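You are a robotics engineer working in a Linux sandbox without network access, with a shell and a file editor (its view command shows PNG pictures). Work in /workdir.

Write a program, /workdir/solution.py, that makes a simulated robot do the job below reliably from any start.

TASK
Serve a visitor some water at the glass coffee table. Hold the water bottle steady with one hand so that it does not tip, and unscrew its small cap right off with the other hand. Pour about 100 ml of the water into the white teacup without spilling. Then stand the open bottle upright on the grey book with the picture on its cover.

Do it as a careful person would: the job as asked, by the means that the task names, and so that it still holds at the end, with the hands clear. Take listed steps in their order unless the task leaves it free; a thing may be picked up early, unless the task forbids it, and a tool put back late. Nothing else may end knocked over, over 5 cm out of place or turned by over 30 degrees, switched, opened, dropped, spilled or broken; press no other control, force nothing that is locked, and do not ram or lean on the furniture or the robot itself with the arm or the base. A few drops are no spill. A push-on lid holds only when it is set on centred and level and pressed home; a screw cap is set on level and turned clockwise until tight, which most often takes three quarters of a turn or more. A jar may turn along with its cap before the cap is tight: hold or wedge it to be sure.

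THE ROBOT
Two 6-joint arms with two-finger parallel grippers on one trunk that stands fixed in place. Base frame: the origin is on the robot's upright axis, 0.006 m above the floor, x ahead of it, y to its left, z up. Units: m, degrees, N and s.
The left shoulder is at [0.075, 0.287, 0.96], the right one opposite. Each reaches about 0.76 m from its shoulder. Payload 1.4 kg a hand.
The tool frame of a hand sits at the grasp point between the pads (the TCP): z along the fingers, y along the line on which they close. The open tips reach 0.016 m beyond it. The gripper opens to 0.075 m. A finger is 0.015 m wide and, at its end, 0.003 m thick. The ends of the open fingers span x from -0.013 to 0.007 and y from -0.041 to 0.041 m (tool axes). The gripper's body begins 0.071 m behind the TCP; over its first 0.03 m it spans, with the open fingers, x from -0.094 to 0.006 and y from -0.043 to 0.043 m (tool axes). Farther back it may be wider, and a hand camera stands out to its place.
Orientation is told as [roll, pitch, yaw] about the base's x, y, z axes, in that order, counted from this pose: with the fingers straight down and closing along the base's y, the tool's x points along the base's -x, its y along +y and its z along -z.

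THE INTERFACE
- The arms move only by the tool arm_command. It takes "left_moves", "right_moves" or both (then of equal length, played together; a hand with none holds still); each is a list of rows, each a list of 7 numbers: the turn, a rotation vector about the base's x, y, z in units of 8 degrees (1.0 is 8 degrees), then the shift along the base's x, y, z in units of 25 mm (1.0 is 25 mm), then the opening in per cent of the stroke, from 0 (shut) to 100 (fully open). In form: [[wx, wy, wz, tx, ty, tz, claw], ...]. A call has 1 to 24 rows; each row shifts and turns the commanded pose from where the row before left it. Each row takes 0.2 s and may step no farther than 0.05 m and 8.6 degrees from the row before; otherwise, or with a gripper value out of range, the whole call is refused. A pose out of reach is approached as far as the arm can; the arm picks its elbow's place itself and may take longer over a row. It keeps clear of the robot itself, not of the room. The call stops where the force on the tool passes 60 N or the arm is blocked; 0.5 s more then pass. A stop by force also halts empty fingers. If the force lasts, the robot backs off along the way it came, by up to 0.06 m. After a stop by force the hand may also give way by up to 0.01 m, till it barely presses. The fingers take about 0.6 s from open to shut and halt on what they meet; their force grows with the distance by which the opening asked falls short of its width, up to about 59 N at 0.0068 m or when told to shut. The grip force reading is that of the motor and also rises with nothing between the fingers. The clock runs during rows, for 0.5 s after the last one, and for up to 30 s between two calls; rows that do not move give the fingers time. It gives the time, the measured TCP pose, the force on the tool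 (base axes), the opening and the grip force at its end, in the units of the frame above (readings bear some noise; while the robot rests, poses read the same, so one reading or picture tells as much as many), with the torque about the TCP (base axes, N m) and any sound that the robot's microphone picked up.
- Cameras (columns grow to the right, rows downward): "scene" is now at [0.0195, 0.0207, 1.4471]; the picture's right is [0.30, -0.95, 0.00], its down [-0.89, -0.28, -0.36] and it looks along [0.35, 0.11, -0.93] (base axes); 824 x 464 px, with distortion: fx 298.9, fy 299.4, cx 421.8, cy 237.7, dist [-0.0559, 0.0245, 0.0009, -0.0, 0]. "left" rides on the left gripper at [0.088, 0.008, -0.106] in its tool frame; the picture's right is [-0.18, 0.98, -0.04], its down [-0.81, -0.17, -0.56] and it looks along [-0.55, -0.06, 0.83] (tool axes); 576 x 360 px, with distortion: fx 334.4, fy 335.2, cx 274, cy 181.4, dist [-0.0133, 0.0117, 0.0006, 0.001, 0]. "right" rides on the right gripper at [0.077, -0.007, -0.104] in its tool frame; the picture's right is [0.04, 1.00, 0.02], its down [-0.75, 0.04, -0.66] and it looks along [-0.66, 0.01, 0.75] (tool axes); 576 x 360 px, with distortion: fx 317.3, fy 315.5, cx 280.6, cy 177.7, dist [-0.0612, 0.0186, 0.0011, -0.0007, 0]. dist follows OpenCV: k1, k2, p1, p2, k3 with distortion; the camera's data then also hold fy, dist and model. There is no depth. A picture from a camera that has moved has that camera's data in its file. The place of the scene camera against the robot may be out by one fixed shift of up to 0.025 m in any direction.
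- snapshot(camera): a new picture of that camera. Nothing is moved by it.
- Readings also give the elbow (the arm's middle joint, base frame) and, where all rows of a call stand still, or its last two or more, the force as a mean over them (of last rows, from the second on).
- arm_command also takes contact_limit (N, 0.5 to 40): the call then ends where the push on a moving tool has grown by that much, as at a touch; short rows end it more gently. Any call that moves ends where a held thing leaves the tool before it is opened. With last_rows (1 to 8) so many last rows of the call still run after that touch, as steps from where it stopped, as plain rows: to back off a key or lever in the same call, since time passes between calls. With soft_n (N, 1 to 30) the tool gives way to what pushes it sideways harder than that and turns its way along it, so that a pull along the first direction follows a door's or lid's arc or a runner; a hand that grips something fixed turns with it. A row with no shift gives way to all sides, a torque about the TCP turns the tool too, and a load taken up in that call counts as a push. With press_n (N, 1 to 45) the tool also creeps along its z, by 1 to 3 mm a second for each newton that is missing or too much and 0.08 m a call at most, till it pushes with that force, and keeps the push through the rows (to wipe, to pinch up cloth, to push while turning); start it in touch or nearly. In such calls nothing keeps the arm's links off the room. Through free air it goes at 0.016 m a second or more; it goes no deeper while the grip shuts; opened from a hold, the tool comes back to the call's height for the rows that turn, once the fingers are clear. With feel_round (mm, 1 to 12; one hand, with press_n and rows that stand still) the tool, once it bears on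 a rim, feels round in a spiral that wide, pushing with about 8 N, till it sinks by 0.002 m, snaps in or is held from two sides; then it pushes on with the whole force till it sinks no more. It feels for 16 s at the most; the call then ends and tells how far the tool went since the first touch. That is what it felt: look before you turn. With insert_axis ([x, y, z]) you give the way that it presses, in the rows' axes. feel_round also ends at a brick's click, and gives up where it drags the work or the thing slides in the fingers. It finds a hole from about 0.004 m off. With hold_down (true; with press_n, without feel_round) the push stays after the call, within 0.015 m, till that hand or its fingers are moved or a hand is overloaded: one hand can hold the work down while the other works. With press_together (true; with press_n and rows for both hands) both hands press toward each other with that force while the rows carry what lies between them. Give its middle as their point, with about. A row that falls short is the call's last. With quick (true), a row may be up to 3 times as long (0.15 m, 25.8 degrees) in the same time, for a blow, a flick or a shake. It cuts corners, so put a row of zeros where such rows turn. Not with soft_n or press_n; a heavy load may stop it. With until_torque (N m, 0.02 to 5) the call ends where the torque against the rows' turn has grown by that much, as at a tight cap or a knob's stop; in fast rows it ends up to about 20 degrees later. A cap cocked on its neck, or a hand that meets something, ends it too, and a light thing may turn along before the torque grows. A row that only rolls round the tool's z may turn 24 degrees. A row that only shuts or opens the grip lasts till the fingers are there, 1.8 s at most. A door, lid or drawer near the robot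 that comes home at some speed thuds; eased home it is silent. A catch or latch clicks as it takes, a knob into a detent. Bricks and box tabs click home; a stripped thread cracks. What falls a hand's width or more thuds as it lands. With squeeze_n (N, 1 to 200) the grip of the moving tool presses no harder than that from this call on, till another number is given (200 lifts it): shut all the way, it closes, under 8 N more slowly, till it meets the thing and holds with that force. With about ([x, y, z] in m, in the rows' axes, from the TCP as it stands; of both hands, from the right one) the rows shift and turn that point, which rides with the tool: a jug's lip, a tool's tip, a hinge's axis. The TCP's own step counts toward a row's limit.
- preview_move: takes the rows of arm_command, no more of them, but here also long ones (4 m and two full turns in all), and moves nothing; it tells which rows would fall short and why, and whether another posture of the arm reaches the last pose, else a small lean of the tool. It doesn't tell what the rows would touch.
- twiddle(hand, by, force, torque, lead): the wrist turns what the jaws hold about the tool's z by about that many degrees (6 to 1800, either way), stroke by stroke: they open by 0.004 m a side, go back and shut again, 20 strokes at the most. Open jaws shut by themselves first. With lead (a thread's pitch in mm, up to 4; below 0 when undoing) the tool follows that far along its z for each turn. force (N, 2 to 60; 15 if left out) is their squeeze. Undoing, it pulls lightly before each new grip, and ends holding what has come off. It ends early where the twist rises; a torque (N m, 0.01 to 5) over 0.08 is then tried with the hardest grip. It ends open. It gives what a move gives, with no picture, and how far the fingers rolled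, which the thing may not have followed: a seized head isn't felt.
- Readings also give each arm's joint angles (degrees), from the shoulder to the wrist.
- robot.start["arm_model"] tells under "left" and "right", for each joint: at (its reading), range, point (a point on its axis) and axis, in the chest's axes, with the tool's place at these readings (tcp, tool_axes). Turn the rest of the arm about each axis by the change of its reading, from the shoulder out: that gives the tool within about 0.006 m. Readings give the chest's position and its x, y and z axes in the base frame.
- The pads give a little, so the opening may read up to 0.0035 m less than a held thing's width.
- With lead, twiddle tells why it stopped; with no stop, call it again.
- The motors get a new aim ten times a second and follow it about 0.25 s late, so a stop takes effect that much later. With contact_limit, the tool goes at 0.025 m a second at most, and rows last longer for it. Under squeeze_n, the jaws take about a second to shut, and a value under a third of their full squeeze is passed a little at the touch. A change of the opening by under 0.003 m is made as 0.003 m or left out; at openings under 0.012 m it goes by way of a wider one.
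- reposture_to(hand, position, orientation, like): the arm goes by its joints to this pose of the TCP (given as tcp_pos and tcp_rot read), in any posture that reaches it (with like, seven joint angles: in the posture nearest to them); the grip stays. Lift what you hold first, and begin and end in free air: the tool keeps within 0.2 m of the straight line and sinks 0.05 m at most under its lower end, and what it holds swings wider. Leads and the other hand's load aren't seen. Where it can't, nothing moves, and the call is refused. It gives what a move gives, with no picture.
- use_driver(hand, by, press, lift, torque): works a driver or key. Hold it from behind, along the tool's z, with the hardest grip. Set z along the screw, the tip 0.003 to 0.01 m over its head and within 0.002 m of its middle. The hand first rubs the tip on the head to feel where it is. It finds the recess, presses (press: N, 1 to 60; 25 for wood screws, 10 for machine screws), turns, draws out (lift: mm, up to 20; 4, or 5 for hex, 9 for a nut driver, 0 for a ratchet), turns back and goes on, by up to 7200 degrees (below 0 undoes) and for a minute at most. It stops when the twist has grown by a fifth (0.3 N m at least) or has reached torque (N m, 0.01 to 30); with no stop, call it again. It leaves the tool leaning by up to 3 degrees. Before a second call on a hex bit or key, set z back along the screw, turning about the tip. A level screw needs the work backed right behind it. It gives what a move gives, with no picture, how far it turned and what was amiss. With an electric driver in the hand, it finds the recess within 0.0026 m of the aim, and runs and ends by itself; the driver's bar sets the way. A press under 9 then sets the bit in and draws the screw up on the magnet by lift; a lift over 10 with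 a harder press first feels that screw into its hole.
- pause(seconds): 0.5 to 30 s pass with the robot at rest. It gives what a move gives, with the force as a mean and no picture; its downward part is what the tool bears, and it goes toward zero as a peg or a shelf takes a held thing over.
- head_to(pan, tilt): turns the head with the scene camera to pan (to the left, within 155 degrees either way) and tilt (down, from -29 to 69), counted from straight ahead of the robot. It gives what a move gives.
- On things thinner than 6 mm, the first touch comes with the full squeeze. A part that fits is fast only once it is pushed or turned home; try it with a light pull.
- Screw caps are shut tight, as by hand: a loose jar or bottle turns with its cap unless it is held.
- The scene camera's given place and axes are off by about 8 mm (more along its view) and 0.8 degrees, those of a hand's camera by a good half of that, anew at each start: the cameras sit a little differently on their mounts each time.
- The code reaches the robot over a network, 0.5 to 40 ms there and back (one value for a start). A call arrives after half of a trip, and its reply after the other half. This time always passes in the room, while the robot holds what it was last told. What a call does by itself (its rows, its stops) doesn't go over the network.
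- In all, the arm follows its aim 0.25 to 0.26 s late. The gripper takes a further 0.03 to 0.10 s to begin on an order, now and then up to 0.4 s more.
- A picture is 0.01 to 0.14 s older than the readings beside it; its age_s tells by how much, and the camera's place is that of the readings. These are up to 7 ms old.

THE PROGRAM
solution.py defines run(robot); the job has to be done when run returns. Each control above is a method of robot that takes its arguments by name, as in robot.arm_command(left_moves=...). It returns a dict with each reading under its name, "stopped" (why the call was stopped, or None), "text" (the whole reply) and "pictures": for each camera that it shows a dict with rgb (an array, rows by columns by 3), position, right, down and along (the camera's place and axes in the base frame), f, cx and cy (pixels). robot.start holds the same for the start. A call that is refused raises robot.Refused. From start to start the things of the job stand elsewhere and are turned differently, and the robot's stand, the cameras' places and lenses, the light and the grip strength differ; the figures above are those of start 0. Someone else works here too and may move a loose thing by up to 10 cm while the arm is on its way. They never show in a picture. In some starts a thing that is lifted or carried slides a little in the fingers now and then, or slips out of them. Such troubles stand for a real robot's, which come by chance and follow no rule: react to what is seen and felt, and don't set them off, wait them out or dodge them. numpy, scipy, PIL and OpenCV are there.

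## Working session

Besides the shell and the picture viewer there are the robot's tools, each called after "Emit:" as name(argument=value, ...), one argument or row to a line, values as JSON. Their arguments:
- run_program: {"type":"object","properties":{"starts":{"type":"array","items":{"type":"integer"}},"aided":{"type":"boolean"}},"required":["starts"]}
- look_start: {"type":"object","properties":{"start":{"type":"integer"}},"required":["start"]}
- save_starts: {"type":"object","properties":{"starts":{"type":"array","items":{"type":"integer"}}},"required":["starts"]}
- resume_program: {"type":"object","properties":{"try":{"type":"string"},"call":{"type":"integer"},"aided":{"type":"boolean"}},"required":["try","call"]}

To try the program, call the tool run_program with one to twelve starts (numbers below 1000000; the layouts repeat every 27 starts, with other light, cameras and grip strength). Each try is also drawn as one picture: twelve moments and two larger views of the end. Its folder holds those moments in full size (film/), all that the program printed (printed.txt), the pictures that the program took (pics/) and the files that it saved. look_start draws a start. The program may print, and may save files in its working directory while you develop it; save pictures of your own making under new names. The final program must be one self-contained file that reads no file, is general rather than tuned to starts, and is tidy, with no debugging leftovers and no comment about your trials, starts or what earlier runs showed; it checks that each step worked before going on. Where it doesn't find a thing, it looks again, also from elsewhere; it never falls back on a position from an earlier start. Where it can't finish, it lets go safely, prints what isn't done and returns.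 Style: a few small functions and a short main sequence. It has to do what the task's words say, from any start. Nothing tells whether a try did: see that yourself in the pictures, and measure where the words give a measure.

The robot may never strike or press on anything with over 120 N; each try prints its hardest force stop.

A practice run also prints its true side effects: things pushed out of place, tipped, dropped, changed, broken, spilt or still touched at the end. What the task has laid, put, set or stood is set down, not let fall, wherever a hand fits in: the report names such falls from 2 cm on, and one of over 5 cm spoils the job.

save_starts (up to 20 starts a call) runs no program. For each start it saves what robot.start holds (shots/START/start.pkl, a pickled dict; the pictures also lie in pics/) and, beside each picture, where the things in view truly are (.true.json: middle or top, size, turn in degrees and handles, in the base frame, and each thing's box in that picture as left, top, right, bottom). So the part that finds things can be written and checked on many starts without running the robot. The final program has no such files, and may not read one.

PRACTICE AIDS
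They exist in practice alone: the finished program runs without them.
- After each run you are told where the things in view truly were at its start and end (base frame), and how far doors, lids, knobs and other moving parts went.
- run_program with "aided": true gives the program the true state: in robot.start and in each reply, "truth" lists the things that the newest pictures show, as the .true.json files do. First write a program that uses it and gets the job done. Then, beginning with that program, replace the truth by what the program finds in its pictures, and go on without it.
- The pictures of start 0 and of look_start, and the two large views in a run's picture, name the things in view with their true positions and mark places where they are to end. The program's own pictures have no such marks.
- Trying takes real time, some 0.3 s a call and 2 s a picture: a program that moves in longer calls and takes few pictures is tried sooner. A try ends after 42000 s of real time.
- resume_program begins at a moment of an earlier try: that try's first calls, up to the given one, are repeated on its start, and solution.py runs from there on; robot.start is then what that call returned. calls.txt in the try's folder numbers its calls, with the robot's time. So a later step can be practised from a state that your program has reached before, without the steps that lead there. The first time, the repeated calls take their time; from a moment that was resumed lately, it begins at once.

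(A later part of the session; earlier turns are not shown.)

```bash
cd /workdir && ls && wc -l src/*.py && cat src/a_geom.py src/b_arm.py
```

```text
build.sh
dev
final.sh
km.py
lib.py
mont.py
pics
runs
shots
solution.py
src
start0
t1.py
t10.py
t11.py
t12.py
t13.py
t14.py
t15.py
t16.py
t17.py
t18.py
t19.py
t2.py
t20.py
t21.py
t22.py
t23.py
t24.py
t25.py
t26.py
t27.py
t28.py
t29.py
t3.py
t30.py
t31.py
t32.py
t33.py
t34.py
t35.py
t36.py
t37.py
t38.py
t4.py
t5.py
t6.py
t7.py
t8.py
t9.py
tab.py
v
  119 src/a_geom.py
  145 src/b_arm.py
  300 src/c_see.py
  249 src/d_plan.py
  532 src/e_job.py
 1345 total
"""Serve water: unscrew the bottle, pour about 100 ml into the teacup and stand the bottle on the grey book.

The scene camera finds the things roughly. The arms' readings are not exact, so each grip and the pour are
steered by the hands' cameras. A step that fails is cleared away and begun again; see run() at the end.
"""
from contextlib import suppress

import cv2
import numpy as np
from scipy import ndimage, optimize
from scipy.spatial.transform import Rotation

X, Y, Z = 0, 1, 2
RANDOM = np.random.default_rng(0)

# Sizes of the things (m). The table's height is a first guess that the hand cameras correct.
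TABLE_HALF, TABLE_HEIGHT = np.array([0.458, 0.261]), 0.41
BOOK_HALF, BOOKS_HEIGHT = np.array([0.133, 0.103]), 0.065
BOTTLE_HEIGHT, CAP_MIDDLE, NECK_RING, LABEL_MIDDLE, LABEL_RADIUS = 0.213, 0.2095, 0.199, 0.08, 0.0308
CUP_RADIUS, CUP_HEIGHT = 0.0415, 0.062
CUP_INSIDE = np.array([[0, 10, 20, 32, 38, 44, 50, 55, 57],  # depths below the rim, and the radii there
                       [39.5, 38.7, 37.8, 36.7, 35.5, 32, 26, 18, 0]]) / 1000

# ---------------------------------------------------------------- poses and arm geometry
# A pose is a 4 x 4 matrix in the base frame. These functions also take whole arrays of them.

JOINT_LOW = np.array([-148, -88, 14, -88, 2, -118])
JOINT_HIGH = np.array([173, 118, 142, 88, 178, 118])
STIFFNESS = np.array([80, 80, 80, 10, 10, 10])  # N m / rad
FRICTION = np.array([0.12, 0.6, 0.35, 0.2, 0.2, 0.25])  # degrees by which the joints trail

# Balls that cover an arm: link (forearm, wrist, tool), place on that link, radius.
BALLS = np.array(
    [[0, 0, 0, 0, 0.06], [0, 0.07, 0, 0.06, 0.05], [0, 0.13, 0, 0.06, 0.04],
     [0, 0.19, 0, 0.06, 0.04], [0, 0.245, 0, 0.06, 0.045], [1, 0.07, 0, 0.06, 0.04],
     [2, -0.044, 0, -0.17, 0.04], [2, -0.044, 0, -0.125, 0.04],
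     [2, 0.072, 0, -0.11, 0.03], [2, 0.04, 0, -0.095, 0.02]]
    + [[2, x, s * y, z, r] for x, y, z, r in [(-0.02, 0.025, -0.08, 0.03), (-0.07, 0.025, -0.08, 0.025),
                                              (-0.015, 0.04, -0.03, 0.018), (0, 0.038, 0.005, 0.008)]
       for s in (1, -1)])


def vec(x, y, z):
    return np.stack(np.broadcast_arrays(x, y, z), -1).astype(float)


def shift(p):
    pose = np.zeros(np.shape(p)[:-1] + (4, 4)) + np.eye(4)
    pose[..., :3, 3] = p
    return pose


def turn(axis, degrees):
    pose = np.zeros(np.shape(degrees) + (4, 4)) + np.eye(4)
    i, j, a = (axis + 1) % 3, (axis + 2) % 3, np.radians(degrees)
    pose[..., i, i] = pose[..., j, j] = np.cos(a)
    pose[..., j, i], pose[..., i, j] = np.sin(a), -np.sin(a)
    return pose


def up(height):
    return shift(vec(0, 0, height))


def place(pose):
    return pose[..., :3, 3]


def pointing(yaw, pitch):
    """Hand with its fingers toward yaw and pitched down, jaws level and camera underneath."""
    return turn(Z, yaw) @ turn(Y, np.add(pitch, 90))


def links(side, q):
    """Forearm, wrist and tool poses at joint angles q; side is 1 for the left arm, -1 for the right."""
    q = np.moveaxis(np.asarray(q, float), -1, 0)
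    forearm = (shift([0.06, 0.3 * side, 0.96]) @ turn(Z, -side * q[0]) @ shift([0.02, 0, 0])
               @ turn(Y, q[1]) @ up(0.264) @ turn(Y, q[2] - 90))
    wrist = forearm @ shift([0.245, 0, 0.06]) @ turn(Y, q[3])
    tool = (wrist @ shift([0.074, 0, 0]) @ turn(Z, side * (q[4] - 90)) @ turn(X, -side * q[5])
            @ turn(Y, 90) @ shift([0.044, 0, 0.1663]))
    return forearm, wrist, tool


def joints(side, pose):
    """Joint angles that give a tool pose; see slack for whether the arm has them."""
    x, y, z = (pose[..., :3, k] for k in range(3))
    w = place(pose) - 0.044 * x - 0.1663 * z - [0.06, 0.3 * side, 0.96]
    swing = np.arctan2(w[..., Y], w[..., X])
    across = [v[..., Y] * np.cos(swing) - v[..., X] * np.sin(swing) for v in (x, y, z)]
    pitch = np.arctan2(z[..., X] * np.cos(swing) + z[..., Y] * np.sin(swing), -z[..., Z])
    out = np.hypot(w[..., X], w[..., Y]) - 0.02 - 0.074 * np.sin(pitch)
    high = w[..., Z] + 0.074 * np.cos(pitch)
    upper, fore = 0.264, np.hypot(0.245, 0.06)
    stretch = (out ** 2 + high ** 2 - upper ** 2 - fore ** 2) / (2 * upper * fore)
    bend = np.arccos(np.clip(stretch, -1, 1)) - np.sqrt(2 * np.maximum(stretch - 1, 0))
    shoulder = np.arctan2(out, high) - np.arctan2(fore * np.sin(bend), upper + fore * np.cos(bend))
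    elbow = bend + np.arctan2(0.06, 0.245)
    return np.degrees(np.stack([-side * swing, shoulder, elbow, np.pi - pitch - shoulder - elbow,
                                np.pi / 2 + side * np.arcsin(np.clip(across[Z], -1, 1)),
                                -side * np.arctan2(across[X], across[Y])], -1))


def upper_limits(q):
    """Highest joint angles; swung inward, the upper arm meets the shoulder plate before its joint's end."""
    return JOINT_HIGH - np.eye(6)[1] * 1.2 * (q[..., :1] - 47).clip(0)


def slack(q):
    """Degrees that are left to the nearest joint limit; below zero where the pose is out of reach."""
    low, high = q - JOINT_LOW, upper_limits(q) - q
    low[..., 2] *= abs(low[..., 2]) / 160  # the last degrees of a stretched elbow add little reach
    return np.minimum(low * [1, 1, 1, 0.7, 0.5, 1], high * [1, 2, 1, 1, 0.5, 1]).min(-1)


def balls(side, q):
    """Centres of the balls that cover the arm."""
    frames = np.stack(links(side, q), -3)[..., BALLS[:, 0].astype(int), :, :]
    return place(frames) + np.einsum("...ij,...j", frames[..., :3, :3], BALLS[:, 1:4])


def length(v):
    return np.linalg.norm(v, axis=-1)


def unit(v):
    return v / length(v)[..., None]


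def between(start, end, count=40):
    """Poses along the straight way from start to end."""
    t = np.linspace(0, 1, count)[:, None]
    poses = shift(place(start) + t * (place(end) - place(start)))
    twist = Rotation.from_matrix(end[:3, :3] @ start[:3, :3].T).as_rotvec()
    poses[:, :3, :3] = Rotation.from_rotvec(t * twist).as_matrix() @ start[:3, :3]
    return poses


def steps(poses):
    """Turns (rotation vectors in degrees) and shifts from each pose to the next."""
    turns = poses[1:, :3, :3] @ poses[:-1, :3, :3].swapaxes(1, 2)
    return Rotation.from_matrix(turns).as_rotvec(degrees=True), np.diff(place(poses), axis=0)


# ---------------------------------------------------------------- moving an arm

class Trouble(Exception):
    """A step did not work."""


class Arm:
    def __init__(self, robot, name, side):
        self.robot, self.name, self.side = robot, name, side
        self.reply, self.other = robot.start, None
        self.goal = self.pose  # where the hand is meant to be
        self.aim = self.pose  # what the motors were last told
        self.claw = 100
        self.offset = vec(0.01, 0.011 * side, 0)  # from where this arm finds a thing to where the other one does
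        self.load = 0  # newtons that the hand bears
        self.drag = self.trim = 0  # degrees by which the joints are led: for their friction, and for what else is left
        self.eye = find_eye_error(robot.snapshot(camera=name)["pictures"][name], self.pose)

    def reading(self, key):
        return self.reply[f"{self.name}_{key}"]

    @property
    def pose(self):
        pose = shift(self.reading("tcp_pos"))
        pose[:3, :3] = Rotation.from_euler("xyz", self.reading("tcp_rot"), degrees=True).as_matrix() * [-1, 1, -1]
        return pose

    def levers(self, q):
        """Change of the hand's pose for each radian of each joint."""
        poses = links(self.side, q + 0.01 * np.eye(7, 6))[2]
        return (poses[:6] - poses[6]) / np.radians(0.01)

    def send(self, aims, **options):
        """Give the motors these aims, one after the other."""
        poses = [self.aim]
        for aim, turned, shifted in zip(aims, *steps(np.array([self.aim, *aims]))):
            poses += list(between(poses[-1], aim, int(max(length(turned) / 8.4, length(shifted) / 0.048)) + 2)[1:])
        for first in range(0, len(poses) - 1, 24):
            turns, shifts = steps(np.array(poses[first:first + 25]))
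            moves = {self.name + "_moves": np.c_[turns / 8, shifts / 0.025, [self.claw] * len(turns)].tolist()}
            if not options and "fall short" in self.robot.preview_move(**moves)["text"]:
                self.goal = self.pose
                raise Trouble(f"the {self.name} arm would not get there")
            self.reply = self.other.reply = self.robot.arm_command(**moves, **options)
            self.aim = poses[first + len(turns)]
            if self.reply["stopped"] or "out of reach" in self.reply["text"]:
                for arm in [self, self.other] if self.reply["stopped"] else [self]:
                    arm.goal = arm.aim = arm.pose
                raise Trouble(f"the {self.name} arm was stopped: {self.reply['stopped'] or 'out of reach'}")

    def aim_for(self, q, step):
        """What the motors have to be told for the joints to make this step and come to rest at q."""
        self.drag = (self.drag + 4 * step).clip(-FRICTION, FRICTION)
        sag = np.degrees(self.levers(q)[:, Z, 3] * self.load / STIFFNESS)
        q = q + sag + self.drag + self.trim
        return links(self.side, q.clip(JOINT_LOW + 0.3, upper_limits(q) - 0.3))[2]

    def follow(self, poses, speed=0.1, weight=0):
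        """Go along closely spaced poses, easing in and out, and take up a weight on the way."""
        q = joints(self.side, poses)
        if slack(q).min() < min(0, slack(q[0])) - 2.5:
            raise Trouble(f"the {self.name} arm cannot reach that far")
        turns, shifts = steps(poses)
        gone = np.r_[0, np.cumsum(np.maximum(length(shifts), length(turns) * 0.005) + 1e-9)]
        row = np.arange(np.ceil(gone[-1] / (0.2 * speed)) + 2) + 1
        marks = np.r_[0, np.cumsum(np.minimum(np.minimum(row, row[::-1]), 3))]
        q = np.stack([np.interp(marks / marks[-1] * gone[-1], gone, angle) for angle in q.T], -1)
        self.goal, aims = poses[-1], []
        for angles, step in zip(q[1:], np.diff(q, axis=0)):
            self.trim = self.trim * np.exp(-length(step) / 60)
            self.load += weight / len(row)
            aims.append(self.aim_for(angles, step))
        self.send(aims)

    def line(self, pose, speed=0.08, weight=0):
        self.follow(between(self.goal, pose), speed, weight)

    def raised(self, pose):
        """The pose, or one a little higher where the arm does not reach so low."""
        poses = up(np.linspace(0, 0.025, 11)) @ pose
        return poses[np.argmax(slack(joints(self.side, poses)) > 1)]

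    def settle(self):
        """Take out what friction and sag have left between the hand and its goal."""
        q, weights = joints(self.side, self.goal), [0.1, 0.1, 0.1, 1]
        levers = (self.levers(q) * weights).reshape(6, -1)
        for gain in (0.8, 0.6, 0.5):
            miss = ((self.goal - self.pose) * weights).ravel()
            if length(miss) < 0.0028:
                break
            error = np.linalg.solve(levers @ levers.T + 0.06 ** 2 * np.eye(6), np.degrees(levers @ miss))
            self.trim = self.trim + gain * error
            self.trim /= max(1, abs(self.trim).max() / 2.5)
            self.send([self.aim_for(q, gain * error)])

    def lower(self, depth):
        """Go down until what the hand carries stands on something, and leave its weight there."""
        drops, lags = np.arange(0, depth, 0.004), []
        q = joints(self.side, up(-drops) @ self.goal)
        for drop, angles, step in zip(drops[1:], q[1:], np.diff(q, axis=0)):
            self.goal = links(self.side, angles)[2]
            self.send([self.aim_for(angles, step)] * 2)
            lags.append(self.pose[Z, 3] + drop)
            if lags[-1] - min(lags[-5:]) > 0.007 and len(lags) > 3:
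                self.goal, self.load, self.drag, self.trim = self.pose, 0, 0, 0
                return self.send(between(self.aim, self.aim_for(joints(self.side, self.goal), 0 * step), 5)[1:])
        raise Trouble("there is nothing under the hand")

    def fingers(self, claw, squeeze=25):
        """Open or shut the fingers; gives the gap at which they end."""
        self.claw = claw
        with suppress(Trouble):  # a light touch may end the call; the gap tells whether the fingers hold
            self.send([self.aim] * 4, squeeze_n=squeeze)
        return self.reading("finger_gap")

    def look(self):
        picture = self.robot.snapshot(camera=self.name)["pictures"][self.name]
        if self.reading("finger_gap") > 0.0745:
            self.eye = max(self.eye, find_eye_error(picture, self.pose), key=lambda found: found[1])
        return View(picture, shift(self.pose[:3, :3] @ self.eye[0]))
```

```bash
cd /workdir && cat src/c_see.py | cut -c1-220
```

```text
# ---------------------------------------------------------------- finding things in pictures

def corners(*spans):
    return np.stack(np.meshgrid(*spans), -1).reshape(-1, 3)


# Convex parts of the robot that block a view: the shoulder plate, and (tool frame) a hand's body and open fingers.
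PLATE = corners(np.linspace(-0.075, 0.165, 5), np.linspace(-0.415, 0.415, 15), 0.893)
HAND = [corners((-0.09, 0.012), (-0.06, 0.06), (-0.066, -0.11))] + [
    np.r_[corners((-0.005, 0.008), (s * 0.035, s * 0.045), 0.019), corners((-0.07, 0.016), (s * 0.035, s * 0.064), -0.058)]
    for s in (1, -1)]


class View:
    """A picture together with its camera, which is first moved by the pose given, and what blocks its view."""

    def __init__(self, picture, moved=np.eye(4), blocks=()):
        self.rgb = picture["rgb"].astype(np.float32)
        self.light, self.red = np.log(self.rgb.mean(-1) + 8), np.log(self.rgb[..., 0] + 8)
        self.tint = np.log((self.rgb[..., 1:].mean(-1) + 1) / (self.rgb[..., 0] + 1))
        self.ink = (self.rgb[..., 2] - 1.2 * self.rgb[..., 0]) / self.rgb.mean()  # high where it is dark blue
        u, _, vt = np.linalg.svd(np.array([picture[axis] for axis in ("right", "down", "along")], float).T)
        self.axes, self.position = moved[:3, :3] @ u @ vt, place(moved @ shift(picture["position"]))
        self.lens = np.array([[picture["f"], 0, picture["cx"]],
                              [0, picture.get("fy", picture["f"]), picture["cy"]], [0, 0, 1]], float)
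        self.distortion = np.array(picture.get("dist", [0] * 5), float)
        self.clear = np.ones_like(self.light)
        for block in blocks:
            cv2.fillConvexPoly(self.clear, cv2.convexHull(np.int32(self.pixels(block))), 0)

    def pixels(self, points):
        v = (points - self.position) @ self.axes
        x, y = (np.clip(v[..., k] / v[..., Z].clip(1e-3), -2, 2) for k in (X, Y))
        k1, k2, p1, p2, k3 = self.distortion
        r = x * x + y * y
        scale = 1 + r * (k1 + r * (k2 + r * k3)) + 2 * p1 * y + 2 * p2 * x
        return np.stack([x * scale + p2 * r, y * scale + p1 * r], -1) * self.lens.diagonal()[:2] + self.lens[:2, 2]

    def rays(self, pixels):
        flat = cv2.undistortPoints(np.array(pixels, float).reshape(-1, 1, 2), self.lens, self.distortion)[:, 0]
        rays = (vec(*flat.T, 1) @ self.axes.T).reshape(np.shape(pixels)[:-1] + (3,))
        return rays / length(rays)[..., None]

    def at_height(self, pixels, z):
        rays = self.rays(pixels)
        return self.position + rays * (z - self.position[Z]) / rays[..., Z:]

    def sample(self, image, points, outside=np.nan):
        """Values of an image at the points where it shows these places."""
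        pixels = np.moveaxis(self.pixels(points), -1, 0)
        return ndimage.map_coordinates(image, pixels[::-1], order=1, cval=outside)


def edges(image):
    """Direction of the steps in an image, as complex numbers no larger than 1."""
    x, y = (np.nan_to_num(ndimage.gaussian_filter(image, 1.2, order)) for order in [(1, 0), (0, 1)])
    return (x + 1j * y) / np.sqrt(x ** 2 + y ** 2 + 0.04 ** 2)


def ridges(image):
    """Doubled direction of the thin bright lines in an image, as complex numbers no larger than 1."""
    xx, xy, yy = (np.nan_to_num(ndimage.gaussian_filter(image, 1.2, order)) for order in [(2, 0), (1, 1), (0, 2)])
    bend = yy - xx - 2j * xy
    proud = np.nan_to_num(image - ndimage.grey_opening(np.nan_to_num(image), 7))
    return bend / np.hypot(abs(bend), 0.015) * proud / np.hypot(proud, 0.08) * (xx + yy < 0)


def match(view, image, feature, drawing, middle, reach, cell, size, yaws=(0,), scales=(1,), allowed=None, doubt=0):
    """Lay a drawing of a level thing over the picture, within reach of middle; gives its best pose, scale and fit.

    Parts of the drawing that fall where the view is blocked count as if they had the fit doubt.
    """
    steps_out = np.arange(-reach - size, reach + size, cell)
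    points = middle + vec(steps_out[:, None], steps_out, 0)
    clear = view.sample(view.clear, points, 0) if doubt else 1
    seen = feature(view.sample(image, points)) * clear
    layers = [(seen.real, np.real), (seen.imag, np.imag), ((1 - clear) * doubt, lambda drawn: abs(drawn) ** 2)]
    near = np.arange(-round(size / cell), round(size / cell) + 1) * cell
    found = []
    for yaw in yaws:
        open_to = (length(points - middle) <= reach) & (True if allowed is None else allowed(points, yaw))
        for scale in scales:
            local = vec(near[:, None], near, 0) @ turn(Z, yaw)[:3, :3] / scale
            drawn = feature(drawing(local[..., X], local[..., Y]).astype(np.float32))
            fit = sum(cv2.filter2D(np.float32(layer), -1, np.float32(part(drawn)), borderType=cv2.BORDER_CONSTANT)
                      for layer, part in layers if np.any(layer)) * open_to / (abs(drawn) ** 2).sum()
            found.append((shift(points.reshape(-1, 3)[fit.argmax()]) @ turn(Z, yaw), scale, fit.max()))
    return max(found, key=lambda one: one[2])


def inside(u, v, half):
    return np.minimum(half[0] - abs(u), half[1] - abs(v))


def over(pose, half, points):
    """How far inside a level rectangle the points lie."""
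    return inside(*np.moveaxis((points - place(pose)) @ pose[:3, :2], -1, 0), half)


def find_table(view):
    """The table shows as the bright frame round its glass, within the arms' reach and clear of the robot's trunk."""
    def frame(u, v):
        return 0.4 * np.exp(-((inside(u, v, TABLE_HALF) - 0.01) / 0.011) ** 2)
    return match(view, view.light, ridges, frame, vec(0.45, 0, TABLE_HEIGHT), 0.6, 0.006, 0.58, np.arange(0, 180, 1.5),
                 (0.98, 1.02), lambda points, yaw: over(turn(Z, yaw), TABLE_HALF, points) < -0.02, DOUBT)


def cover(u, v):
    """The grey book shows as a light cover with a dark teal band, lying on a black book."""
    return ((inside(u, v, BOOK_HALF) / 0.005 + 0.5).clip(0, 1)
            - (inside(u, v + 0.062, (0.104, 0.0235)) / 0.005 + 0.5).clip(0, 1)) * 0.5


def find_book(view, table):
    return match(view, view.red, edges, cover, place(table @ up(BOOKS_HEIGHT)), 0.45, 0.006, 0.2,
                 range(0, 360, 6), (0.93, 1, 1.07), lambda points, _: over(table, TABLE_HALF, points) > 0, DOUBT)


def along_ring(view, pose, points, widths):
    """Pairs of points on a level ring and beside it, as the camera sees it; widths above zero lead outward."""
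    eye = place(np.linalg.inv(pose) @ shift(view.position))
    ways = unit(np.cross(np.cross([0, 0, 1], points), eye - points))
    return np.array([points, points + ways * np.resize(widths, len(points))[:, None]])


def find_rim(view, guess, reach, tilts=(0, 0)):
    """Pose of the cup's rim, a thin ring that is brighter than what lies on either side of it, and the fit."""
    width = max(0.002, 1.5 * length(place(guess) - view.position) / view.lens[0, 0])
    pairs = along_ring(view, guess, ring(CUP_RADIUS, 0, 145), np.array([-1, 1, -1, 1, -1]) * width)
    return locate(view, 12 * ndimage.gaussian_filter(view.light, 0.6), pairs, guess, reach, tilts)


def find_cup(view, middle, reach, tilt=0):
    """Pose of the cup's rim within reach of middle, and the fit; the likeliest bright rings are tried in turn."""
    tried, found = [], []
    for _ in range(3):
        pose, scale, _ = match(view, view.light, ridges,
                               lambda u, v: 0.4 * np.exp(-((np.hypot(u, v) - CUP_RADIUS) / 0.004) ** 2),
                               middle, reach, 0.0025, 0.06, scales=(0.9, 0.95, 1, 1.05, 1.1),
                               allowed=lambda points, _: np.all([length(points - one) > 0.02 for one in tried], 0))
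        tried.append(place(pose))
        rim = find_rim(view, shift(view.position + (place(pose) - view.position) / scale), 0.02, [tilt] * 2)[0]
        found.append(find_rim(view, rim, 0.005, [tilt / 3] * 2))
        note("rim fit", round(found[-1][1], 2), place(rim))
        if found[-1][1] > 0.72:
            break
    return max(found, key=lambda one: one[1])


def find_shut_bottle(view, table):
    """Foot of the shut bottle, if in sight: its cap is a blue patch of the right width over the table."""
    for spot in blue_spots(view):
        cap = view.at_height(view.pixels(spot), table[Z, 3] + CAP_MIDDLE)
        if length(spot - cap) < 0.3 * length(cap - view.position) and over(table, TABLE_HALF, cap) > -0.02:
            return cap - [0, 0, CAP_MIDDLE]
    return None


def find_open_bottle(view, guess, reach):
    """Foot of the open bottle, if in sight: the ring on its neck and the label's edges show as dark blue arcs."""
    arcs = np.r_[ring(0.015, NECK_RING, 24), ring(LABEL_RADIUS, 0.111, 24), ring(LABEL_RADIUS, 0.065, 24)]
    arcs = arcs[arcs[:, :2] @ (view.position - guess)[:2] > 0]
    feet = guess + vec(*np.mgrid[-reach:reach:0.002, -reach:reach:0.002].reshape(2, -1), 0)
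    lines = np.tanh((view.ink - ndimage.median_filter(view.ink, 7)) / 0.04)
    fit = view.sample(lines, feet[:, None] + arcs, 0).mean(-1)
    note("open bottle", fit.max(), feet[fit.argmax()] - guess)
    return feet[fit.argmax()] if fit.max() > 0.45 else None


def find_eye_error(picture, hand):
    """How far a hand's camera sits from its given place (tool axes), judged by where it sees the open fingertips."""
    def tip(side):
        def wedge(u, v):
            outside = np.max([u, side * v + 0.65 * u - 0.0017, 0.28 * u - side * v - 0.0017], 0)
            return (outside / 0.0005 + 0.5).clip(0, 1)
        return match(view, view.light, edges, wedge, vec(0, side * 0.04, 0), 0.02, 0.0003, 0.01)

    frame = shift([0.003, 0, 0.016]) @ turn(Y, -33)
    view = View(picture, np.linalg.inv(hand @ frame))
    (one, _, fit), (two, _, other_fit) = tip(1), tip(-1)
    position = (view.position - place(one + two) / 2) * 0.0802 / length(place(one - two))
    return frame[:3, :3] @ (position - view.position), min(fit, other_fit)


def blueness(view):
    red, _, blue = np.moveaxis(view.rgb * (view.rgb.mean() / view.rgb.mean((0, 1))) ** 0.5, -1, 0)
    return (blue - red) / (blue + red + 12)


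def ring(radius, z, count=72):
    angle = np.linspace(0, 2 * np.pi, count, endpoint=False)
    return vec(radius * np.cos(angle), radius * np.sin(angle), z)


def outline(view, pose, shape, angles):
    """Points on the outline of a convex shape and the ways out of it there, at angles from its side toward its top."""
    eye = place(np.linalg.inv(pose) @ shift(view.position))
    ray = shape.mean(0) - eye
    across = unit(np.cross(ray, [0, 0, 1]))
    ways = turn(Z, angles)[:, :2, X] @ [across, np.cross(across, unit(ray))]
    return shape[((shape - eye) @ ways.T / ((shape - eye) @ ray)[:, None]).argmax(0)], ways


def astride(points, ways):
    """Pairs of points that lie on either side of an edge, some close to it and some farther off."""
    return points + np.multiply.outer([-1, 1], ways * np.resize([0.0005, 0.001, 0.002], len(points))[:, None])


def locate(view, image, pairs, guess, reach, tilts=(0, 0)):
    """Pose near guess at which the image falls from the first point of each pair to the second, and the fit."""
    def pose(x, y, z, roll, pitch):
        middle = pairs.mean((0, 1))
        return guess @ shift(middle + vec(x, y, z)) @ turn(X, roll) @ turn(Y, pitch) @ shift(-middle)

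    def fit(*values):
        poses = pose(*values)
        high, low = view.sample(image, pairs @ poses[..., :3, :3].swapaxes(2, 3) + place(poses)[:, None]).swapaxes(0, 1)
        return np.nan_to_num((high - low) / np.hypot(high - low, 0.5)).mean(-1)

    values, score = best(fit, *np.outer([*np.broadcast_to(reach, 3), *tilts], [-1, 1]))
    return pose(*values), score


def blue_spots(view):
    """Where a thing as wide as the cap would have to be to show as each of the largest blue patches."""
    blue = blueness(view)
    labels, count = ndimage.label(ndimage.gaussian_filter(blue, 0.8) > 0.15)
    for label in np.argsort(-ndimage.sum(blue ** 2, labels, range(1, count + 1)))[:8] + 1:
        rays = view.rays(np.argwhere(labels == label)[:, ::-1])
        ray = unit(rays.mean(0))
        yield view.position + ray * 0.0315 / (np.ptp(rays @ unit(np.cross(ray, [0, 0, 1]))) + 0.004)


def find_top(view, guess):
    """Rough place of the blue cap, or of the blue ring that it leaves on the neck, seen from nearby."""
    for spot in blue_spots(view):
        if length(spot - guess) < 0.075:
            return spot
    raise Trouble("the top of the bottle is not where it was")


def find_cap(view, guess):
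    """Middle of the cap, from the outline of its top and sides."""
    guess = shift(find_top(view, guess) + [0, 0, 0.003])
    shape = np.r_[ring(0.0145, 0.0065), ring(0.0155, 0.005), ring(0.0157, 0), ring(0.0157, -0.006)]
    pairs = astride(*outline(view, guess, shape, np.linspace(-6, 186, 60)))
    pose, fit = locate(view, 6 * blueness(view).clip(0.05, 0.3), pairs, guess, 0.015)
    note("cap fit", fit, place(pose), place(pose - guess))
    if fit < 0.4:
        raise Trouble("the cap is not in sight")
    return place(pose)


def find_label(view, guess, reach):
    """Pose of the bottle, from the thin stripe and the band round its label, seen from the side."""
    eye = place(np.linalg.inv(guess) @ shift(view.position)) * [1, 1, 0]
    side = ring(LABEL_RADIUS, 0, 120)
    side = side[side @ eye > LABEL_RADIUS * (LABEL_RADIUS + 0.15 * length(eye))]
    band, stripe = side + [0, 0, 0.0625], side + [0, 0, 0.111]
    ends = outline(view, guess, ring(LABEL_RADIUS, 0.064), [0, 180] * 9)
    pairs = np.concatenate([astride(band, vec(0, 0, -1)), astride(*ends),
                            [stripe, stripe + vec(0, 0, np.resize([0.002, -0.002], len(side)))]], 1)
    pose, fit = locate(view, view.ink, pairs, guess, reach, (7, 7))
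    note("label fit", round(fit, 2), (place(up(-0.08) @ np.linalg.inv(guess) @ pose @ up(0.08)) * 1000).round(1), Rotation.from_matrix(guess[:3, :3].T @ pose[:3, :3]).as_rotvec(degrees=True).round(1)[:2])
    if fit < 0.33:
        raise Trouble("the bottle does not stand where it should")
    return pose


def label_marks(view, pose):
    """Pairs of light and dark points, spread over the print on the bottle's label, by which to know it again."""
    spots = np.mgrid[130:231:20, 67:106:7.5].reshape(2, -1, 1) + RANDOM.uniform(-1, 1, (2, 36, 200)) * [[[10]], [[3.5]]]
    angles, heights = np.stack([spots, spots + RANDOM.uniform(-1, 1, spots.shape) * [[[6]], [[3]]]], 1)
    pairs = place(turn(Z, angles) @ shift(vec(LABEL_RADIUS, 0, heights / 1000)))
    light, dark = view.sample(view.red, place(pose @ shift(pairs)), 0)
    contrast = light - dark
    return pairs[:, contrast >= np.maximum(np.sort(contrast)[:, -8:-7], np.quantile(contrast, 0.9))]


def find_neck(view, guess, reach):
    """Pose of the open bottle, from the blue ring round its neck, and the fit."""
    pairs = along_ring(view, guess, ring(0.014, NECK_RING, 90), [0.0035, -0.0035])
    return locate(view, 10 * blueness(view), pairs, guess, reach)


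def water_in(view, rim):
    """Millilitres in the cup: below the waterline its far wall looks bluer than above it."""
    depths = np.arange(0.057, 0.003, -0.0004)[:, None]
    radii = np.interp(depths, *CUP_INSIDE)
    wall, eye = ring(radii, -depths, 150), place(np.linalg.inv(rim) @ shift(view.position))
    mouth = wall + (eye - wall) * (depths / (eye[Z] + depths))[..., None]
    shown = (length(mouth) < 0.038) & (wall[..., :2] @ eye[:2] < 0)
    rows = shown.sum(1) > 12
    tint = np.nanmedian(np.where(shown, view.sample(view.tint, place(rim @ shift(wall))), np.nan)[rows], 1)
    rise = np.array([tint[max(0, k - 14):k].mean() - tint[k:k + 14].mean() for k in range(6, len(tint) - 6)])
    volumes = np.cumsum(np.pi * (radii - 0.0015) ** 2 * 400)[rows][6:-6]
    note("water", round(rise.max(), 3), round(volumes[rise.argmax()]))
    return np.average(volumes, weights=(rise - 0.75 * rise.max()).clip(0)) if rise.max() > 0.018 else 0
```

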